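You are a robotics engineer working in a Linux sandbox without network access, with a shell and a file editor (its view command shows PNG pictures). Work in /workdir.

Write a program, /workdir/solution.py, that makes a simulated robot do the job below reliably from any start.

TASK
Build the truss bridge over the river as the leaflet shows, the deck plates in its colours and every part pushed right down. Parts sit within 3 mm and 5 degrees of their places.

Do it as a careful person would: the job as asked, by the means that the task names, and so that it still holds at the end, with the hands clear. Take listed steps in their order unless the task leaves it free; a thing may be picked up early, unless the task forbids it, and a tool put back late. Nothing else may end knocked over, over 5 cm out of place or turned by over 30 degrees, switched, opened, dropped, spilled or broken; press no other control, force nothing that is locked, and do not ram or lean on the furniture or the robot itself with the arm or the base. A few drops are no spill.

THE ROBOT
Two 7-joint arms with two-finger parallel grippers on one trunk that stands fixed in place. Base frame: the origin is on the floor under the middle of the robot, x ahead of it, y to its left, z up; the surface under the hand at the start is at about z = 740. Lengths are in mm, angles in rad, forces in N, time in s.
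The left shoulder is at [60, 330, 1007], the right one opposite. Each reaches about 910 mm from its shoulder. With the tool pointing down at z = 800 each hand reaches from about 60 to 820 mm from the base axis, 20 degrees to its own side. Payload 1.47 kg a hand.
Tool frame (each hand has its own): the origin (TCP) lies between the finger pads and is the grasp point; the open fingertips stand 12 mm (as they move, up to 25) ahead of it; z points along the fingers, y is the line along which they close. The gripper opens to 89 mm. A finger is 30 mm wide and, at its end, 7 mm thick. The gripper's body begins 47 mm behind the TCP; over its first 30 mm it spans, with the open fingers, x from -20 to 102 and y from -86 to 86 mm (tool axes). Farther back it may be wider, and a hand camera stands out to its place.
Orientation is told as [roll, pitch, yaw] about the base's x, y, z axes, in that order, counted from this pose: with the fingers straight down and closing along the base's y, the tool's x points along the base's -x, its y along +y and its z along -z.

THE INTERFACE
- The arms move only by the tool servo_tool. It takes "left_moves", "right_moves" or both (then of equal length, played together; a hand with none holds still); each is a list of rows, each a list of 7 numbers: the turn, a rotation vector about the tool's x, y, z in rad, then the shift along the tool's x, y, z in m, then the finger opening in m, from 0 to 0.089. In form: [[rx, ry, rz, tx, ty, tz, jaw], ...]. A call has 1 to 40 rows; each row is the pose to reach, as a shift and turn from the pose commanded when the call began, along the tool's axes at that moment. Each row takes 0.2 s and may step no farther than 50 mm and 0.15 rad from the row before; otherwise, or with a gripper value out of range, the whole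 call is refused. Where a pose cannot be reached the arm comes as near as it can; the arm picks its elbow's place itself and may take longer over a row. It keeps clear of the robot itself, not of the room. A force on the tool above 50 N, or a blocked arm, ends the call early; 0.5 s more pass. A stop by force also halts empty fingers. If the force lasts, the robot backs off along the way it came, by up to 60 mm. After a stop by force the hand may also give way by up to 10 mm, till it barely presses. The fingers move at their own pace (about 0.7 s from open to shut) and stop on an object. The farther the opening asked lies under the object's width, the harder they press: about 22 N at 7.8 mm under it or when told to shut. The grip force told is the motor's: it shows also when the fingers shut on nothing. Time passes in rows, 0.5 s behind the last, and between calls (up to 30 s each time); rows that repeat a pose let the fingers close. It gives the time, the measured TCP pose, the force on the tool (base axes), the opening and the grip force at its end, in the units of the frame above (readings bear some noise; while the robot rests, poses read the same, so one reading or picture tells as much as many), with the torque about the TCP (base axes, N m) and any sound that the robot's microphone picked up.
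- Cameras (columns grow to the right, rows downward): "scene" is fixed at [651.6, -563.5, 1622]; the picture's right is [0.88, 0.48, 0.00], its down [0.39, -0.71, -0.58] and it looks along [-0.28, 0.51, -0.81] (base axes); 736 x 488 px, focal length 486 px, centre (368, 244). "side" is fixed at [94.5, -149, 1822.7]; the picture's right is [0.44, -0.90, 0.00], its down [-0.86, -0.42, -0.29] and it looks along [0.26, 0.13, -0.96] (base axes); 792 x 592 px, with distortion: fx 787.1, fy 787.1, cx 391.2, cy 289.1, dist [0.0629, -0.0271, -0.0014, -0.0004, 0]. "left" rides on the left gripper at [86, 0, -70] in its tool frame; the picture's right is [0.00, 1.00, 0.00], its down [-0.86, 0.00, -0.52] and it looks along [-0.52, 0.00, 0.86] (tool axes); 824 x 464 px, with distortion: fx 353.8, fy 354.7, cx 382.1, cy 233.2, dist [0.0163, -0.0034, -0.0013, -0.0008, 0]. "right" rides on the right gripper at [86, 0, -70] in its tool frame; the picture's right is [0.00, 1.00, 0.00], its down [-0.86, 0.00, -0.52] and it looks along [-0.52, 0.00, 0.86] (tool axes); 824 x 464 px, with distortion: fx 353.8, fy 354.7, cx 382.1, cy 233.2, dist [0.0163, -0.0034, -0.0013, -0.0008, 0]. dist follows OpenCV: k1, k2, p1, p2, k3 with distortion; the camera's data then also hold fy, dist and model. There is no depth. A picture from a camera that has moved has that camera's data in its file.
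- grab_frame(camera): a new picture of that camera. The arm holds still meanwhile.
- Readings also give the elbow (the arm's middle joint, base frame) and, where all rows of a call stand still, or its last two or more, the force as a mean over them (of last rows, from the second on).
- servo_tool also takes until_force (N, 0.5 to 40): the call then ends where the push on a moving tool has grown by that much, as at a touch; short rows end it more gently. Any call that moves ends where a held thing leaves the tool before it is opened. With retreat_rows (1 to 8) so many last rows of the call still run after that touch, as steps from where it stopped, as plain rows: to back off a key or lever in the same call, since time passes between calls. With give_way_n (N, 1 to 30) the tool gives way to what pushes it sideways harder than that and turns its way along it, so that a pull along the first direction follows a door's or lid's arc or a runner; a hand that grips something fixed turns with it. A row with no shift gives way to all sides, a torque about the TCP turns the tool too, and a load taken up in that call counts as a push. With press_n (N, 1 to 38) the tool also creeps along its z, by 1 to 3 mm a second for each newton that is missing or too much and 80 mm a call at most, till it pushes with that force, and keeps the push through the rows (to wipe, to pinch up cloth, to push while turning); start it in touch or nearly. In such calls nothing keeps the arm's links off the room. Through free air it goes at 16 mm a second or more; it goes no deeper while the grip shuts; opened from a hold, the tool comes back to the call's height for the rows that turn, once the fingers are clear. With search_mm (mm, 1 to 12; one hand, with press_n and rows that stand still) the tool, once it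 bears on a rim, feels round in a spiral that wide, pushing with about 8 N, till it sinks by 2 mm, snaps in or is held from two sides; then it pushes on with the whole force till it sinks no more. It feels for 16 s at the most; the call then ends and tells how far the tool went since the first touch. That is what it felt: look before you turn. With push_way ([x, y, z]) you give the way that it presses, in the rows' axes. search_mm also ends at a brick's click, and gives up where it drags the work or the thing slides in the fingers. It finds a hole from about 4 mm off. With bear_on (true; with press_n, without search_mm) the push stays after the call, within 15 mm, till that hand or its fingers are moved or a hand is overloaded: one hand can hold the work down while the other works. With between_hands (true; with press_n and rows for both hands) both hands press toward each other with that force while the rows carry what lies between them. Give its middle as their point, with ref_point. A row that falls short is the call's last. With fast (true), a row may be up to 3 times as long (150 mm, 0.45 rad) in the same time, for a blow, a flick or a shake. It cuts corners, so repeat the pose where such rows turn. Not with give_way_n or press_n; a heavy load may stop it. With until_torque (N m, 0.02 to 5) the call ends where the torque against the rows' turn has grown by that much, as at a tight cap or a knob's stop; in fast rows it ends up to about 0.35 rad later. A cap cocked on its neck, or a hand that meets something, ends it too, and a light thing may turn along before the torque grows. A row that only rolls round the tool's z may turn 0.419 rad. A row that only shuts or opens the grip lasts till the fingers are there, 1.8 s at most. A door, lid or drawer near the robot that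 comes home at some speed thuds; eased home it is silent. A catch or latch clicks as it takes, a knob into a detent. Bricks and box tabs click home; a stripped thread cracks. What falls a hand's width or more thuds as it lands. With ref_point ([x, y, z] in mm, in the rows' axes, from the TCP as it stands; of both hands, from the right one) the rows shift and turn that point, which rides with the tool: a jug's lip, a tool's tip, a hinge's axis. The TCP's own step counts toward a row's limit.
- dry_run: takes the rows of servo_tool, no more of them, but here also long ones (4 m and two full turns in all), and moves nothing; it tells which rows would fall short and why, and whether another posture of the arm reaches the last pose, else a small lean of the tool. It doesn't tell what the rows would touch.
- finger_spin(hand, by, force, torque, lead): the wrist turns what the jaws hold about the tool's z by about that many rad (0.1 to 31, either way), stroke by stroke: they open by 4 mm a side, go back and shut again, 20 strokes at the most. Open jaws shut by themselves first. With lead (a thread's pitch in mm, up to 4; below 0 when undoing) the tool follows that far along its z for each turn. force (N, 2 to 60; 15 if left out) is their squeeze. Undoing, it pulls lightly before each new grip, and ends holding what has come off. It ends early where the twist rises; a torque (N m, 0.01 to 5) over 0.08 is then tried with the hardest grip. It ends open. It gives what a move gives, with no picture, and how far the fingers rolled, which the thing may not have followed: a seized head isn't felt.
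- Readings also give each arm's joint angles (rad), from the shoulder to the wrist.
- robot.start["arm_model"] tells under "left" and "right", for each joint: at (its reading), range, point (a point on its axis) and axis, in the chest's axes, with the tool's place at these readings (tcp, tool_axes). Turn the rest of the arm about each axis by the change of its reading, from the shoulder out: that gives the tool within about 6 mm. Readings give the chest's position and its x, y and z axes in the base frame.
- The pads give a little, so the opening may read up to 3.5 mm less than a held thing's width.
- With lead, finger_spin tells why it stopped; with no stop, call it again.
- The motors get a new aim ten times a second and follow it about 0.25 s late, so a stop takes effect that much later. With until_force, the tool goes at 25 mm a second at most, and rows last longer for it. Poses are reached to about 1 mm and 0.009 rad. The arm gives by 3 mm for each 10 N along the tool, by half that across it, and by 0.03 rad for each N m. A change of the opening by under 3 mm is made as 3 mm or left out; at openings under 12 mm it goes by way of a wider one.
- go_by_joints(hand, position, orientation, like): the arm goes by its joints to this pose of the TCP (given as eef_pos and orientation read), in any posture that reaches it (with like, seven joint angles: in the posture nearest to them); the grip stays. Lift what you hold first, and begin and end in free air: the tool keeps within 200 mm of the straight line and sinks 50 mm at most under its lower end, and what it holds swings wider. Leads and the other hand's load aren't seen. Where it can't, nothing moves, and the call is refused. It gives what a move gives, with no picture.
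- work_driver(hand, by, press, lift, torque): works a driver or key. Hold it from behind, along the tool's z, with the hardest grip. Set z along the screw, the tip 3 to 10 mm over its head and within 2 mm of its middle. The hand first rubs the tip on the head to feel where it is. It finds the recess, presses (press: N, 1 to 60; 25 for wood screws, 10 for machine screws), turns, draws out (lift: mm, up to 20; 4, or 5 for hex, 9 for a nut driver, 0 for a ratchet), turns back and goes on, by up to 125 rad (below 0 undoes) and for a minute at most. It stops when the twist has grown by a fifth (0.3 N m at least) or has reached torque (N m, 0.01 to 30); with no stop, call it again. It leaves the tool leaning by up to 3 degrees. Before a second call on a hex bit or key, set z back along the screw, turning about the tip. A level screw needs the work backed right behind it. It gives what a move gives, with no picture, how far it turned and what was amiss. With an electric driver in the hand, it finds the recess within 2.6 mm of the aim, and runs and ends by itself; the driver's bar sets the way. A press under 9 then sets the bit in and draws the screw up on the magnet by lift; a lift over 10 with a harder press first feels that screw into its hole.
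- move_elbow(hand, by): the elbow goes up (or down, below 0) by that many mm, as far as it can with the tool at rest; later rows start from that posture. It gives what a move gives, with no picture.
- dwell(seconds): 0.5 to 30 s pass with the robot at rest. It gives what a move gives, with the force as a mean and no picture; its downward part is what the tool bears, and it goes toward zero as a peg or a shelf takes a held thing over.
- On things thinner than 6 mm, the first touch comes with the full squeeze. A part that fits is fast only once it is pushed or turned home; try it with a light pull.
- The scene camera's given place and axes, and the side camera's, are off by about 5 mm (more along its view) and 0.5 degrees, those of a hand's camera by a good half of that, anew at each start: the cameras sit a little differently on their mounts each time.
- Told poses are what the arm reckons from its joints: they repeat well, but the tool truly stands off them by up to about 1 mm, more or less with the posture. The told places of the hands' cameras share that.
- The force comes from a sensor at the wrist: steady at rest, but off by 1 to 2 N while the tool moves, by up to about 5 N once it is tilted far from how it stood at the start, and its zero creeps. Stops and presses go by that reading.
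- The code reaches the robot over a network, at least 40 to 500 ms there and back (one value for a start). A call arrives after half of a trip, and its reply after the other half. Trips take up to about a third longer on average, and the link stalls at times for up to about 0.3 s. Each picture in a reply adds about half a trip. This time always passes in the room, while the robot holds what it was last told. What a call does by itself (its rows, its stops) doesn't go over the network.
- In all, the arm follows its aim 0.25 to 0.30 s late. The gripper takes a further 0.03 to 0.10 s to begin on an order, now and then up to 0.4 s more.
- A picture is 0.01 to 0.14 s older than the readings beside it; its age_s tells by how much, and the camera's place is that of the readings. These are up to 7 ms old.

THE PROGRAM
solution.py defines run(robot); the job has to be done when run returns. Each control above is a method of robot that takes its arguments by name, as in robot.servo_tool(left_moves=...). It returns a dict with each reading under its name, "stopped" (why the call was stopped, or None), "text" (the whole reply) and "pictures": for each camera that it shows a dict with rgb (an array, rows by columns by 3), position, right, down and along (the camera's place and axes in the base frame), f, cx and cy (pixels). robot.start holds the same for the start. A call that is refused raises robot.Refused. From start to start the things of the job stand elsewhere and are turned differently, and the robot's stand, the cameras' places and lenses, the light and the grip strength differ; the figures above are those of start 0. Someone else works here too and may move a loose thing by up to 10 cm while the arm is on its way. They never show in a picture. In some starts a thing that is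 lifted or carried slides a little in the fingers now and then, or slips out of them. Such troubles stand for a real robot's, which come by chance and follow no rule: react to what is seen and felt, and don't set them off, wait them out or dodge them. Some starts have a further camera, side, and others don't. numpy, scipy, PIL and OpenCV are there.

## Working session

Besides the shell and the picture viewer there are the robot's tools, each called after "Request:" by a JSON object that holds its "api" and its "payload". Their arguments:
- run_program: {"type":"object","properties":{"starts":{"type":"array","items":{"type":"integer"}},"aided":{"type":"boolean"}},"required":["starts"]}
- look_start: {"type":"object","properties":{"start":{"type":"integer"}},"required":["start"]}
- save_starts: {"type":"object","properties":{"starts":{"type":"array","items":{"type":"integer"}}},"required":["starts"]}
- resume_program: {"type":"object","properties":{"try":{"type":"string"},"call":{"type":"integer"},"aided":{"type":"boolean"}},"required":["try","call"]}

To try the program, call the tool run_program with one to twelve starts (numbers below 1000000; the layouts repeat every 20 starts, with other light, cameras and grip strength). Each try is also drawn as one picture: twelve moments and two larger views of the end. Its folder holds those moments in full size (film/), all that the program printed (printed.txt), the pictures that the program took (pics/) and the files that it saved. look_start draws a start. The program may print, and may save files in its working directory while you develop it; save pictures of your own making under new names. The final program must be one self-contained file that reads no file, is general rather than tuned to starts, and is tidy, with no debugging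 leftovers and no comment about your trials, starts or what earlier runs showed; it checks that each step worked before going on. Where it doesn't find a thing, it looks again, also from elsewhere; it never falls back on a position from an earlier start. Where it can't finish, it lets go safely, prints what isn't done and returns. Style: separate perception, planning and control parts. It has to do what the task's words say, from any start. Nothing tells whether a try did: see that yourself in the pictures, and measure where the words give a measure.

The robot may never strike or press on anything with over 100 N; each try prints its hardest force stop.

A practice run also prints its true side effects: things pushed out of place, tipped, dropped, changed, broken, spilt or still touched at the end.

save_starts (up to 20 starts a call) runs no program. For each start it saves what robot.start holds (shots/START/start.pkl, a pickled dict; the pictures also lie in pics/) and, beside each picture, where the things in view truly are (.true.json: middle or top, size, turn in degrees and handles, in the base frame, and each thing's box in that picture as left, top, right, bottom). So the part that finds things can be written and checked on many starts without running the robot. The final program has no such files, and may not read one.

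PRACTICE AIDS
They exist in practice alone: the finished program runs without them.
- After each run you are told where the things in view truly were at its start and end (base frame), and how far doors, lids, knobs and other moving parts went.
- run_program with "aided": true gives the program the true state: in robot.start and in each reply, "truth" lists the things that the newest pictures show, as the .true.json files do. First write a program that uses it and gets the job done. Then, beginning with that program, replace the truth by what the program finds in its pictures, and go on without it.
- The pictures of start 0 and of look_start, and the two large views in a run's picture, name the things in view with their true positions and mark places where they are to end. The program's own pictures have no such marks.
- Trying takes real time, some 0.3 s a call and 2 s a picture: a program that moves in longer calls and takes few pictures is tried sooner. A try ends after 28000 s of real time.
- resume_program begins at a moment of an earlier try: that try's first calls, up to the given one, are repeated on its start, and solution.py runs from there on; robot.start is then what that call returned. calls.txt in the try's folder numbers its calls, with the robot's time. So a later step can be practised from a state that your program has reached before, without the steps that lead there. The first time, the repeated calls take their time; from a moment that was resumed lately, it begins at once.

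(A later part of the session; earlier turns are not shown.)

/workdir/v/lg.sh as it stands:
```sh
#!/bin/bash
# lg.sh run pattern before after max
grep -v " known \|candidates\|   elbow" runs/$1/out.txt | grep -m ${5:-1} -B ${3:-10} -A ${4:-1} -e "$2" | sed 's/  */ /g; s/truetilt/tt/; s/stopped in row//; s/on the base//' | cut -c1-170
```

```bash
cd /workdir && echo ==126; v/lg.sh 012_start126 "STOP.*\(50\|over\|force\)" 4 3 1; grep "tie at \[ *4[6-9]" runs/012_start126/out.txt | sed 's/  */ /g' | cut -c1-150 | head -12; echo ==113; v/lg.sh 012_start113 "did not stay" 9 22 1 | grep -v "confirm.*\(plate\|tie\|truss\|girder\)"; echo ==121;  grep "girder" runs/012_start121/out.txt | head -4 | cut -c1-200; grep "girder" runs/012_start125/out.txt | head -4 | cut -c1-200
```

```text
==126
 709.9 #346 lowered 1.0 F [-0.2, -0.4, 0.7] off [-0.5 0.1 1. ] [0.2 0.1 0.2]
 715.5 #351 confirm True 0.77 wood tie at [366.9 287. 756.1] tilt 0.0 | err [-3.1 3. -2.9] tt 0
 715.5 #351 Move left wood tie at [298.4 223.9 756. ] tilt 0.0 | err [-0.6 0.9 -3. ] tt 0 pick [298.4 223.9 774.4] [0.0, 0.0, -1.0] jaw 30 the tie at (-75, 0) 
 721.7 #353 confirm True 0.82 wood tie at [298.7 223.4 756. ] tilt 0.0 | err [-0.3 0.4 -3. ] tt 0
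 727.8 #356 STOP  1 (left hand): the force on the tool passed its limit at 50 N (the readings are from after the stop); the commanded pose is now the mea
 727.8 #357 follow True 0.70 wood tie at [298.9 223. 756.4] tilt 0.5 | err [-0.1 0. -2.6] tt 0
 730.4 #358 picked 11.8 23.0 to [368.9 35.7 879.2]
 734.0 #360 follow True 0.74 wood tie at [369.6 35.3 908.4] tilt 0.3 | err [ 0.6 0.3 -3.6] tt 0
==113
 166.1 #75 lowered 0.8 F [0.1, -0.6, 1.3] off [-0.4 0. 0.8] [-0.1 -0. 0.1]
 170.9 #80 confirm True 0.67 wood pier at [428.2 479.8 781.1] tilt 90.0 | err [-1.8 -2.2 -2.9] tt 90
 170.9 #80 Move left wood pier at [428.2 479.8 781.1] tilt 90.0 | err [-1.8 -2.2 -2.9] tt 90 pick [422.9 484.9 818.5] [0.62, -0.6, -0.5] jaw 50 None
 176.1 #82 confirm True 0.77 wood pier at [433. 479. 782.5] tilt 89.1 | err [ 3. -3. -1.5] tt 90
 181.6 #86 follow True 0.74 wood pier at [431.9 479.7 783. ] tilt 90.4 | err [ 1.9 -1.3 -1. ] tt 90
 183.5 #87 picked 32.0 28.1 to [468.5 480.2 766.1]
 189.4 #89 follow False 0.21 wood pier at [468.1 480.2 795.9] tilt 0.2 | err [-22.9 0.2 4.9] tt 23
 194.2 #91 lowered -2.5 F [-0.2, -0.2, 0.9] off [-0.3 0.8 -2.5] [-0. -0.2 0.1]
 199.0 #96 confirm False 0.35 wood pier at [468.2 481.1 763.8] tilt 0.2 | err [-16.8 0.1 -5.2] tt 0
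 199.0 #96 PRINT The pier did not stay as it was set down.
 211.1 #102 Move left wood pier at [485.4 482. 766.1] tilt 0.0 | err [ 0.4 1. -2.9] tt 0 pick [485.4 482. 791.8] [-0.0, 0.0, -1.0] jaw 50 the pier at (-105, 0) 
 224.4 #104 confirm True 0.83 wood pier at [485.3 481.2 766.1] tilt 0.0 | err [ 0.3 0.2 -2.9] tt 0
 228.3 #106 PRINT The fingers met something on their way to the pier.
 241.4 #113 confirm True 0.61 wood pier at [485.7 481.5 766.1] tilt 0.0 | err [ 0.7 0.5 -2.9] tt 0
 241.4 #113 Move left wood pier at [485.7 481.5 766.1] tilt 0.0 | err [ 0.7 0.5 -2.9] tt 0 pick [485.7 481.5 791.8] [0.0, 0.0, -1.0] jaw 50 the pier at (-105, 0) 
 245.1 #115 confirm True 0.78 wood pier at [485.8 481.5 766.1] tilt 0.0 | err [ 0.8 0.5 -2.9] tt 0
 249.0 #117 PRINT The fingers met something on their way to the pier.
 267.1 #125 confirm True 0.62 wood pier at [485.9 481.7 766.1] tilt 0.0 | err [ 0.9 0.7 -2.9] tt 0
 267.1 #125 Move left wood pier at [485.9 481.7 766.1] tilt 0.0 | err [ 0.9 0.7 -2.9] tt 0 pick [499.1 481.7 791.8] [-0.0, 0.0, -1.0] jaw 50 the pier at (-105, 0) 
 271.9 #127 confirm True 0.86 wood pier at [485.6 481.3 766.1] tilt 0.0 | err [ 0.6 0.3 -2.9] tt 0
==121
  64.5 #35   candidates girder wood False 9s [('0.52', [270.0, 16.0, 755.0]), ('0.51', [270.0, 7.0, 762.0]), ('0.50', [270.0, 54.0, 755.0]), ('0.40', [270.0, 34.0, 755.0]), ('0.40', [270.0, -42.0, 755
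 160.4 #74 PRINT No part can be brought to the girder at (0, 0) on the base.
 172.3 #80   candidates girder wood False 6s [('0.69', [269.0, 10.0, 756.0]), ('0.37', [271.0, -33.0, 759.0]), ('0.36', [269.0, -13.0, 755.0]), ('0.32', [269.0, -41.0, 755.0]), ('0.30', [271.0, 2.0, 7
 172.3 #80   known wood girder at [269.3  10.  760.4] tilt 0.3 | err [ 0.3 -0.   0.4] truetilt 0
  64.6 #35   candidates girder wood False 10s [('0.46', [235.0, 80.0, 754.0]), ('0.40', [238.0, 76.0, 755.0]), ('0.31', [236.0, 84.0, 756.0]), ('0.31', [234.0, 123.0, 755.0]), ('0.25', [235.0, 103.0, 
 167.7 #74 PRINT No part can be brought to the girder at (0, 0) on the base.
 185.9 #82   candidates girder wood False 6s [('0.74', [234.0, 81.0, 755.0]), ('0.30', [243.0, 68.0, 764.0]), ('0.21', [242.0, 127.0, 762.0]), ('0.20', [244.0, 86.0, 761.0]), ('0.17', [243.0, 149.0, 7
 185.9 #82   known wood girder at [232.5  80.7 758.8] tilt 24.7 | err [-1.5  0.7  0.8] truetilt 25
```

```bash
cd /workdir && ls && cat mk.sh && wc -l dev/*.py
```

```text
dev
dev_bak5
mk.sh
mont.py
pics
runs
shots
solution.py
start0
t.py
tools_truth.py
v
#!/bin/bash
cd /workdir/dev
cat a_geom.py b_shape.py b_kit.py p_view.py q_find.py r_bench.py c_kin.py e_plan.py d_ctl.py g_build.py > ../solution.py
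[ "$1" = dev ] && cat z_dev.py >> ../solution.py
cd ..; python -c "import solution" && wc -l solution.py
    90 dev/a_geom.py
   117 dev/b_kit.py
   141 dev/b_shape.py
   114 dev/c_kin.py
    98 dev/d_ctl.py
    53 dev/data.py
    15 dev/e1.py
    49 dev/e2.py
    29 dev/e3.py
    32 dev/e4.py
    69 dev/e5.py
   102 dev/e6.py
    23 dev/e7.py
   392 dev/e_plan.py
   358 dev/g_build.py
   186 dev/p_view.py
   175 dev/q_find.py
   227 dev/r_bench.py
    45 dev/tr.py
    51 dev/xlib.py
    22 dev/xlib2.py
    84 dev/z_dev.py
  2472 total
```

```bash
cd /workdir && cat dev/g_build.py
```

```text
# ----------------------------------------------------------------------------
# Control: the job
# ----------------------------------------------------------------------------

class Builder:
    HOVER = 30.0
    ENTRY = 15.0
    MOST_MOVES = 90
    MOST_SETBACKS = 20
    MOST_SWEEPS = 3

    def __init__(self, robot):
        readings = dict(robot.start)
        self.arms = {hand: Arm(robot, hand, readings) for hand in HANDS}
        self.arm = self.arms["left"]
        self.bench = self.planner = None
        self.steps, self.kit = [], []
        self.held = self.move = None
        self.doubt, self.sweeps = None, 0

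    # Getting about

    def rest(self, arm, site):
        return pose((340, site[1, 3] / 2 + 420 * arm.side, 1000), tool_axes(arm.side * np.pi / 2))

    def travel(self, goal):
        """Takes the working hand, and what it holds, clear of everything to a pose."""
        arm, load, carried = self.arm, gripper(max(self.arm.jaw, self.arm.opening)), ()
        if self.held:
            part, hold = self.held
            load, carried = load + part.shape.solids.moved(inverse(hold)), (part,)
        arm.raise_elbow()
        stops = self.planner.route(arm.hand, arm.aim, arm.joints, goal, load,
                                   self.bench.obstacles(*carried))
        if stops is None or not arm.move(*stops):
            raise Setback(f"The {arm.hand} hand did not get where it was to go.")

    def park(self):
        rest = self.rest(self.arm, self.bench.site)
        if gap(self.arm.aim, rest)[0] > 10:
            self.travel(rest)

    def work_with(self, hand):
        """Makes a hand the working one; the other waits out of its way."""
        if hand != self.arm.hand:
            self.park()
            self.arm = self.arms[hand]
        return self.arm

    # Looking over the workplace

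    def find_site(self):
        for x, y, yaw in ((400, 250, 0.2), (330, 170, 0.6), (480, 200, 0.3), (400, 380, 0.1)):
            for arm in self.arms.values():
                arm.jaw = 89.0
                arm.swing(pose((x, y * arm.side, 1060), tool_axes(yaw * arm.side, 0.45)))
            views = {hand: [arm.look()] for hand, arm in self.arms.items()}
            site = find_base(views["left"] + views["right"])
            if site is not None:
                return site, views
        raise Setback("The river base was not found.")

    def calibrate_camera(self, arm, site, views):
        """Learns from the base how a camera sits and tints; gives the base's pose as it sees it."""
        above, around = site[:3, 3] + 142 * EZ, []
        yaws = arm.chain.bearing(above) + arm.side * np.array([1, 3, 5, 7]) * np.pi / 4
        arm.swing(pose(above + 80 * EZ, tool_axes(yaws[0])))
        for yaw in yaws:
            arm.move(pose(above, tool_axes(yaw)))
            around.append(arm.look())
        arm.move(shifted(arm.aim, 110 * EZ))
        arm.seat, site = calibrate(around, arm.seat, site)
        for view in around + views:
            view.frame = view.tool @ arm.seat
        arm.cast = board_cast(around + views, site)
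        for view in views:
            view.cast, view.masks = arm.cast, {}
        return site

    def survey_poses(self, arm, site):
        return [pose(site[:3, 3] + (x, y * arm.side, z), tool_axes(yaw * arm.side, pitch))
                for x, y, z, yaw, pitch in ((112, 288, 264, 0.4, 0.3), (70, 410, 285, np.pi / 2, 0.45))]

    def read_leaflet(self, views):
        """Finds the leaflet and gives the tints that it shows for the deck plates."""
        for y in (None, -100, -200, 0):
            if y is not None:
                arm = self.work_with("right")
                arm.swing(pose(self.bench.site[:3, 3] + (30, y, 280), tool_axes(-0.2, 0.2)))
                views = [arm.look()]
            plan = find_plan(views, self.bench.site)
            tints = None if plan is None else read_plan(views, plan)
            if tints:
                self.bench.leaflet = Bench.LEAFLET.moved(plan @ inverse(PLAN_ON_LEAFLET))
                return tints
        raise Setback("The leaflet could not be read.")

    def prepare(self):
        site, views = self.find_site()
        self.arms["right"].swing(self.rest(self.arms["right"], site))
        sites = []
        for hand, arm in self.arms.items():
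            sites.append(self.calibrate_camera(arm, site, views[hand]))
            for tool in self.survey_poses(arm, site):
                arm.swing(tool)
                views[hand].append(arm.look())
            arm.swing(self.rest(arm, site))
        site = pose(np.mean(sites, 0)[:3, 3], Rotation.from_matrix(np.array(sites)[:, :3, :3]).mean().as_matrix())
        self.bench = Bench(site)
        self.planner = Planner(self.bench, {hand: arm.chain for hand, arm in self.arms.items()})
        views = views["left"] + views["right"]
        self.steps = building_steps(Part(BASE, None, site), self.read_leaflet(views))
        order = (PLATE, TRUSS, GIRDER, PIER, TIE)
        self.kit = sorted(((place.shape, place.tint) for step in self.steps for place in step),
                          key=lambda kind: order.index(kind[0]))
        self.bench.update(views, self.kit)

    def missing(self):
        return len(self.kit) - len(self.bench.parts)

    def look_around(self, point, distance=280):
        """Pictures of a spot from several sides."""
        views = []
        for hand in self.planner.hands_for(point):
            for tool in self.planner.lookouts(hand, point, distance, 0.3 * self.sweeps)[:3 - len(views)]:
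                self.work_with(hand).jaw = 89.0
                try:
                    self.travel(tool)
                    views.append(self.arm.look())
                except Setback as setback:
                    print(setback)
        return views

    def take_stock(self, point):
        views = self.look_around(np.r_[point[:2], self.bench.table + 20])
        self.bench.update(views, self.kit)
        if self.missing():
            self.bench.update(views, self.kit, thorough=True)

    def search(self):
        """Looks again around the spot in doubt and, while parts are missing, everywhere."""
        if self.doubt is not None:
            self.take_stock(self.doubt)
        if self.missing() and self.sweeps < self.MOST_SWEEPS:
            self.sweeps += 1
            for spot in apply(self.bench.site, [(0, 40, 0), (-300, 0, 0), (-380, 220, 0),
                                                (300, 0, 0), (380, 220, 0)]):
                if self.missing():
                    self.take_stock(spot)

    # Handling one part

    def approach(self, move):
        """Brings a hand before a part; tells whether the move is still good on a close look."""
        part = move.part
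        self.work_with(move.hand).jaw = move.jaw
        self.planner.failed.append(move.pick)
        self.travel(backed(move.pick, STANDOFF))
        self.doubt = part.frame[:3, 3]
        views = [self.arm.look()]
        if not self.bench.confirm(views, part, 16):
            self.bench.forget(part)
            raise Setback(f"The {part.shape.name} is no longer where it was.")
        self.planner.failed.pop()
        self.bench.refresh(views, part)
        return self.planner.revise(move) and self.arm.move(backed(move.pick, 50))

    def holding(self):
        return self.held is not None and self.arm.opening > self.move.width / 2

    def regard(self):
        """Measures how the held part sits in the fingers; gives the picture."""
        if not self.holding():
            raise Setback("The part slipped out of the fingers.")
        part, hold = self.held
        views, tool = [self.arm.look()], self.arm.pose
        part.frame = tool @ inverse(hold)
        self.bench.follow_in_hand(views, part, tool)
        self.held = part, inverse(part.frame) @ tool
        return views

    def pick_up(self, move):
        arm, part = self.arm, move.part
        arm.move(move.pick, stride=5, until_force=8)
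        self.planner.failed.append(move.pick)
        if gap(arm.pose, move.pick)[0] > 2.5:
            raise Setback(f"The fingers met something on their way to the {part.shape.name}.")
        arm.grip(0)
        if not -5 < arm.opening - move.grasp.width < 2 or \
                not self.bench.follow_in_hand([arm.look()], part, arm.pose):
            arm.grip(move.jaw)
            raise Setback(f"The fingers did not close on the {part.shape.name}.")
        self.planner.failed.pop()
        self.held, self.move = (part, inverse(part.frame) @ arm.pose), move
        if not arm.move(shifted(arm.aim, self.HOVER * EZ), stride=8):
            raise Setback(f"The {part.shape.name} did not come up freely.")

    def lower(self, target):
        """Lowers the held part until it bears; gives how far over the target it then is."""
        tool = target @ self.held[1]
        self.arm.move(shifted(tool, self.ENTRY * EZ), stride=5, until_force=6)
        self.arm.move(shifted(tool, -5 * EZ), stride=2, until_force=6)
        return self.arm.pose[2, 3] - tool[2, 3]

    def let_go(self, opening):
        """Opens the fingers and backs off; gives pictures of the part from two places."""
        arm, (part, hold) = self.arm, self.held
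        part.frame, self.held = arm.pose @ inverse(hold), None
        self.doubt = part.frame[:3, 3]
        arm.grip(opening)
        arm.move(backed(arm.aim, STANDOFF), stride=15)
        views, aside = [arm.look()], self.planner.aside(arm.hand, arm.aim, opening)
        if aside is not None and arm.move(aside):
            views.append(arm.look())
        return views

    def set_down(self, target, release):
        part, hold = self.held
        self.travel(shifted(target @ hold, self.HOVER * EZ))
        self.regard()
        self.lower(target)
        if not self.bench.confirm(self.let_go(release), part, 12):
            self.bench.parts.remove(part)
            raise Setback(f"The {part.shape.name} did not stay as it was set down.")

    def push_home(self, place):
        """One attempt at setting the held part in; tells whether it went right down."""
        arm, part = self.arm, self.held[0]
        views = self.regard()
        for under in place.supports:
            self.bench.follow_seated(views, under.part, under.nominal[2, 3])
        target = place.goal() @ place.turned_like(part.frame)
        if self.lower(target) > 2.5:
            arm.press(9, [arm.aim] * 3, search_mm=3)
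        arm.press(10, [arm.aim] * 3)
        self.regard()
        # The camera sees a held truss only edge-on, which tells its height less exactly.
        return place.seats_well(part.frame, 5 if part.shape is TRUSS else 2.8)

    def build_in(self, move):
        part, place = move.part, move.place
        self.travel(shifted(move.target @ self.held[1], self.HOVER * EZ))
        for _ in range(3):
            if self.push_home(place):
                break
            self.arm.move(shifted(self.arm.aim, 10 * EZ), shifted(move.target @ self.held[1], self.HOVER * EZ),
                          stride=5)
        else:
            raise Setback(f"The {part.shape.name} would not go into its place.")
        views = self.let_go(move.release)
        if not self.bench.follow_released(views, part):
            self.bench.parts.remove(part)
            raise Setback(f"The {part.shape.name} did not stay in its place.")
        if not place.seats_well(part.frame):
            raise Setback(f"The {part.shape.name} does not sit right.")
        part.frame = part.frame @ place.turned_like(part.frame)
        part.seated, place.part = True, part
        self.bench.follow_seated(views, part, place.nominal[2, 3])

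    def drag(self, move):
        arm = self.arm
        arm.move(shifted(move.pick, -4 * EZ), stride=4, until_force=4)
        if gap(arm.pose, move.pick)[0] > 5:
            self.planner.failed.append(move.pick)
            raise Setback(f"The fingers did not come down on the {move.part.shape.name}.")
        arm.press(5, [shifted(arm.aim, share * move.shift) for share in np.linspace(0, 1, 20)])
        move.part.frame = shifted(move.part.frame, move.shift)
        arm.move(backed(arm.aim, STANDOFF), stride=15)

    # The whole job

    def next_move(self, places):
        """The next move for one of some open places; the shortest way first."""
        self.bench.slots.update({place: (place.shape, place.goal()) for place in places})
        pairs = [(part, place) for place in places for part in self.bench.loose()
                 if (part.shape, part.tint) == (place.shape, place.tint)]
        for part, place in sorted(pairs, key=lambda pair: gap(pair[0].frame, pair[1].goal())[0]):
            move = self.planner.plan(part, place)
            if move:
                return move
            self.doubt = part.frame[:3, 3]
        raise Setback(f"No part can be brought to {places[0].name}.")

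    def advance(self, places):
        self.doubt = None
        move = self.next_move(places)
        if not self.approach(move):
            return
        if isinstance(move, Drag):
            self.drag(move)
            return
        self.pick_up(move)
        if move.place:
            self.build_in(move)
        else:
            self.set_down(move.target, move.release)

    def empty_hand(self):
        """After a setback: puts back what the working hand still holds, and backs it off."""
        arm = self.arm
        if self.held:
            arm.grip(0)
        if self.holding():
            arm.move(shifted(arm.aim, 15 * EZ), stride=8)
            self.set_down(self.move.origin, self.move.jaw)
        elif self.held:
            self.bench.parts.remove(self.held[0])
            self.held, self.doubt = None, arm.pose[:3, 3]
        if gripper(arm.opening).moved(arm.pose).clearance(self.bench.obstacles()) < 12:
            arm.move(backed(arm.aim, 50), stride=15)

    def open_places(self):
        """The places of the first step that is not finished."""
        return next(filter(None, ([place for place in step if place.part is None]
                                  for step in self.steps)), [])

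    def build(self):
        troubled, setbacks = False, 0
        for _ in range(self.MOST_MOVES):
            try:
                if troubled:
                    self.empty_hand()
                    self.search()
                    troubled = False
                if not self.open_places():
                    return
                self.advance(self.open_places())
            except Setback as setback:
                print(setback)
                troubled, setbacks = True, setbacks + 1
                if setbacks == self.MOST_SETBACKS:
                    return

    def withdraw(self):
        """Sets down where it is whatever is still held, and takes the hand clear."""
        if self.holding():
            self.arm.move(shifted(self.arm.aim, (self.bench.table - self.arm.aim[2, 3]) * EZ),
                          stride=5, until_force=6)
            self.let_go(self.move.jaw)
        self.held = None
        self.park()


def run(robot):
    builder = Builder(robot)
    try:
        builder.prepare()
        builder.build()
        builder.withdraw()
    except Setback as setback:
        print(setback)
    undone = [place.name for step in builder.steps for place in step if place.part is None]
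    if undone or not builder.steps:
        print("Not done:", ", ".join(undone) or "the whole bridge")
    else:
        print("The bridge is built.")
```

```bash
cd /workdir && cat dev/d_ctl.py dev/z_dev.py
```

```text
# ----------------------------------------------------------------------------
# Control: one arm
# ----------------------------------------------------------------------------

class Setback(Exception):
    """A step did not work out as planned."""


class Arm:
    """An arm with its gripper and camera. `aim` is the pose last commanded."""

    TURN = 0.14

    def __init__(self, robot, hand, readings):
        self.robot, self.hand, self.readings = robot, hand, readings
        chest = pose(readings["chest position"], np.array(readings["chest axes"]).T)
        self.chain = Chain(robot.start["arm_model"][hand], chest)
        self.side = self.chain.side
        self.aim, self.jaw = self.pose, min(self.opening, 89.0)
        picture = robot.start["pictures"][hand]
        axes = Rotation.from_matrix(np.array([picture[k] for k in ("right", "down", "along")]).T)
        self.seat, self.cast = inverse(self.pose) @ pose(picture["position"], axes.as_matrix()), None

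    @property
    def pose(self):
        roll, pitch, yaw = self.readings[self.hand + "_orientation"]
        return pose(self.readings[self.hand + "_eef_pos"], tool_axes(yaw, pitch, roll))

    @property
    def opening(self):
        return self.readings[self.hand + "_opening"]

    @property
    def joints(self):
        return np.array(self.readings[self.hand + "_joint angles"])

    def look(self):
        picture = self.robot.grab_frame(camera=self.hand)["pictures"][self.hand]
        return View(picture, self.pose, self.opening, self.seat, self.cast)

    def play(self, poses, **options):
        """One call through some poses; tells whether the last one was reached."""
        steps = [inverse(self.aim) @ tool for tool in poses]
        rows = [[*rotvec(step[:3, :3]), *(step[:3, 3] / 1000), self.jaw / 1000] for step in steps]
        reply = self.robot.servo_tool(**{self.hand + "_moves": rows}, **options)
        self.readings.update(reply)
        stopped, (distance, angle) = reply["stopped"] or "", gap(poses[-1], self.pose)
        if "now the measured one" in stopped or angle > 0.02:
            self.aim = self.pose
        else:
            self.aim = pose((self.pose if distance > 1.3 else poses[-1])[:3, 3], poses[-1][:3, :3])
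        if "left the tool" in stopped:
            raise Setback("The part slipped out of the fingers.")
        return not stopped and distance < 12 and angle < 0.06

    def move(self, *stops, stride=30.0, **options):
        """Goes straight from stop to stop; tells whether the last one was reached."""
        poses = self.chain.path(self.aim, self.joints, stops, stride, self.TURN)
        while poses:
            turned = np.cumsum([gap(a, b)[1] for a, b in zip([self.aim] + poses, poses[:40])])
            count = int(np.sum(turned < 3.0))
            if not self.play(poses[:count], **options):
                return False
            poses = poses[count:]
        return True

    def swing(self, goal):
        """Goes by the joints, high in the free air, into the posture with the elbow upright."""
        yaw, pitch, roll = Rotation.from_matrix(goal[:3, :3] @ FINGERS_DOWN).as_euler("ZYX")
        try:
            self.readings.update(self.robot.go_by_joints(
                hand=self.hand, position=goal[:3, 3].tolist(), orientation=[roll, pitch, yaw],
                like=self.chain.posture(goal).tolist()))
            self.aim = self.pose
        except self.robot.Refused:
            self.move(goal)

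    def raise_elbow(self):
        """The elbow sags sideways over long moves, which takes reach from the wrist."""
        upright = self.chain.posture(self.aim)
        if upright is None:
            return
        sag = self.chain.forward(upright)[1][3] - self.chain.forward(self.joints)[1][3]
        if np.linalg.norm(sag) > 70 and sag[2] > 5:
            try:
                self.readings.update(self.robot.move_elbow(hand=self.hand, by=float(sag[2])))
            except self.robot.Refused:
                pass

    def grip(self, jaw):
        self.jaw = float(np.clip(jaw, 0, 89))
        self.play([self.aim] * 3)

    def press(self, force, poses, **options):
        """Pushes straight down, whatever way the fingers point."""
        self.play(poses, press_n=force, push_way=(-self.aim[2, :3]).tolist(), **options)


# ---- development tracing (not part of the final program) ----
import pickle as _pk, time as _time, traceback as _tb, builtins as _bi
np.set_printoptions(precision=1, suppress=True, linewidth=200)
_out = None; _B = [None]; _last = {}; _calls = []; _states = []
def _log(*a):
    global _out
    if _out is None: _out = open(_OUT, 'w')
    _bi.print('%6.1f' % _last.get('t', 0), '#%d' % len(_calls), *a, file=_out, flush=True)
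def print(*a):
    _log('PRINT', *a); _bi.print('%.0f' % _last.get('t', 0), str(a[0])[:70])
_OUT = 'out.txt'
class _Robot:
    def __init__(s, r): s.r = r; s.start = r.start; s.Refused = r.Refused
    def __getattr__(s, n):
        def call(**k):
            try: rep = getattr(s.r, n)(**k)
            except s.Refused as e:
                _calls.append((n, k, str(e))); _log('REFUSED', n, e); raise
            light = dict(rep); light['pictures'] = {c: {a: b for a, b in p.items() if a != 'rgb'} for c, p in (rep.get('pictures') or {}).items()}
            _calls.append((n, k, light)); _last.update(rep)
            if rep.get('stopped') and 'changed by as much' not in rep['stopped']: _log('   STOP', rep['stopped'][:150])
            for l in rep.get('text', '').split('\n'):
                if n != 'grab_frame' and l and not l.startswith(('left_', 'right_', 'chest', 't:', 'truth', 'stopped', 'stops so', 'left joints', 'right joints', 'head pan')): _log('   TXT', l[:170])
            return rep
        return call
_NAMES = {'base': 'river base', 'pier': 'bridge pier', 'girder': 'pegged girder', 'plate': 'deck plate', 'truss': 'side truss', 'tie': 'notched tie'}
def _centre(shape, frame):
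    c = shape.solids.corners().reshape(-1, 3); return apply(frame, (c.min(0) + c.max(0)) / 2)
def _err(part, frame=None):
    frame = part.frame if frame is None else frame
    T = [t for t in _last.get('truth') or [] if t['name'] == _NAMES[part.shape.name]]
    c = _centre(part.shape, frame); s = '%s %s at %s tilt %.1f' % (part.tint, part.shape.name, c, np.degrees(np.arccos(np.clip(frame[2, 2], -1, 1))))
    if T:
        t = min(T, key=lambda t: np.linalg.norm(t['centre'] - c)); s += ' | err %s truetilt %s' % (c - t['centre'], t['tilt'])
    return s
def _wrap(cls, name, after=None, before=None):
    old = getattr(cls, name)
    def new(self, *a, **k):
        if before: before(self, *a, **k)
        t0 = _time.process_time(); r = old(self, *a, **k); _last['cpu'] = _time.process_time() - t0
        if after: after(self, r, *a, **k)
        return r
    setattr(cls, name, new)
_cr = []
_credit = credit
def credit(*a, **k):
    c = _credit(*a, **k); _cr.append(c); return c
def _clear(*a, **k): _cr.clear()
def _best(): return '%.2f' % max(_cr, default=0)
def _snap(arm, view):
    b = _B[0]
    _states.append(dict(call=len(_calls), hand=arm.hand, seat=arm.seat, cast=arm.cast, tool=arm.pose, opening=arm.opening, site=b.bench and b.bench.site, leaflet=b.bench and (b.bench.leaflet.frames, b.bench.leaflet.halves),
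                        held=b.held and (b.bench.parts.index(b.held[0]), b.held[1]),
                        slots=[(k.name, f) for k, f in b.bench.slots.values()] if b.bench else [], parts=[(p.shape.name, p.tint, p.frame, p.seated) for p in (b.bench.parts if b.bench else [])]))
_wrap(Arm, 'look', _snap)
_wrap(Arm, 'raise_elbow', lambda s, r: np.abs(_last['j'] - s.joints).max() > 0.02 and _log('   elbow', np.round(_last['j'], 2).tolist(), np.round(s.joints, 2).tolist()), lambda s: _last.update(j=s.joints))
_wrap(Bench, 'confirm', lambda s, r, v, p, reach: _log('  confirm', r, _best(), _err(p)), _clear)
_wrap(Bench, 'follow', lambda s, r, v, p, *a: _log('  follow', r, _best(), _err(p)), _clear)
_wrap(Bench, 'follow_seated', lambda s, r, v, p, h: _log('   seated', _err(p)))
_wrap(Bench, 'candidates', lambda s, r, v, sh, t, th: _log('  candidates', sh.name, t, th, '%.0fs' % _last['cpu'], [('%.2f' % c, p.frame[:3, 3].round().tolist()) for c, p in r[:6]]))
_wrap(Bench, 'update', lambda s, r, *a, **k: [_log('  known', _err(p)) for p in s.loose()])
_wrap(Builder, 'calibrate_camera', lambda s, r, arm, *a: _log('cal', arm.hand, r[:3, 3], arm.seat[:3, 3], (100 * arm.cast).round()))
_wrap(Builder, 'read_leaflet', lambda s, r, v: _log('leaflet', r, s.bench.leaflet.frames[0, :3, 3]))
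_wrap(Builder, 'lower', lambda s, r, t: _log('  lowered %.1f' % r, 'F', _last[s.arm.hand + '_wrist_force'], 'off', (s.arm.pose - t @ s.held[1])[:3, 3], np.degrees(rotvec(s.arm.pose[:3, :3] @ (t @ s.held[1])[:3, :3].T))))
_wrap(Arm, 'press', lambda s, r, f, p, **k: _log('  pressed', k, s.pose[:3, 3] - _last['p0'], 'F', _last[s.hand + '_wrist_force']), lambda s, *a, **k: _last.update(p0=s.pose[:3, 3]))
_wrap(Place, 'seats_well', lambda s, r, f, *a: _log('  seats', r, [(apply(f @ s.turned_like(f), q) - apply(s.goal(), q)).round(1).tolist() for _, q in s.seats]))
def _move(s, m, *a):
    _log(type(m).__name__, m.hand, _err(m.part), 'pick', m.pick[:3, 3], m.pick[:3, 2].round(2).tolist(), 'jaw %.0f' % m.jaw, getattr(m, 'place', None) and m.place.name)
_wrap(Builder, 'approach', None, _move)
_wrap(Builder, 'pick_up', lambda s, r, m: _log('  picked', s.arm.opening, _last[s.arm.hand + '_finger_force'], 'to', m.target[:3, 3]))
_wrap(Builder, '__init__', lambda s, r, robot: _B.__setitem__(0, s))
_run = run
def run(robot):
    t0 = _time.process_time()
    try: _run(_Robot(robot))
    except Exception:
        _log(_tb.format_exc()); _bi.print(_tb.format_exc()[-600:])
    finally:
        _log('cpu %.0f' % (_time.process_time() - t0))
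        if _OUT == 'out.txt':
            start = dict(robot.start); start['pictures'] = {}
            _pk.dump((start, _calls, _states), open('trace.pkl', 'wb'))
```

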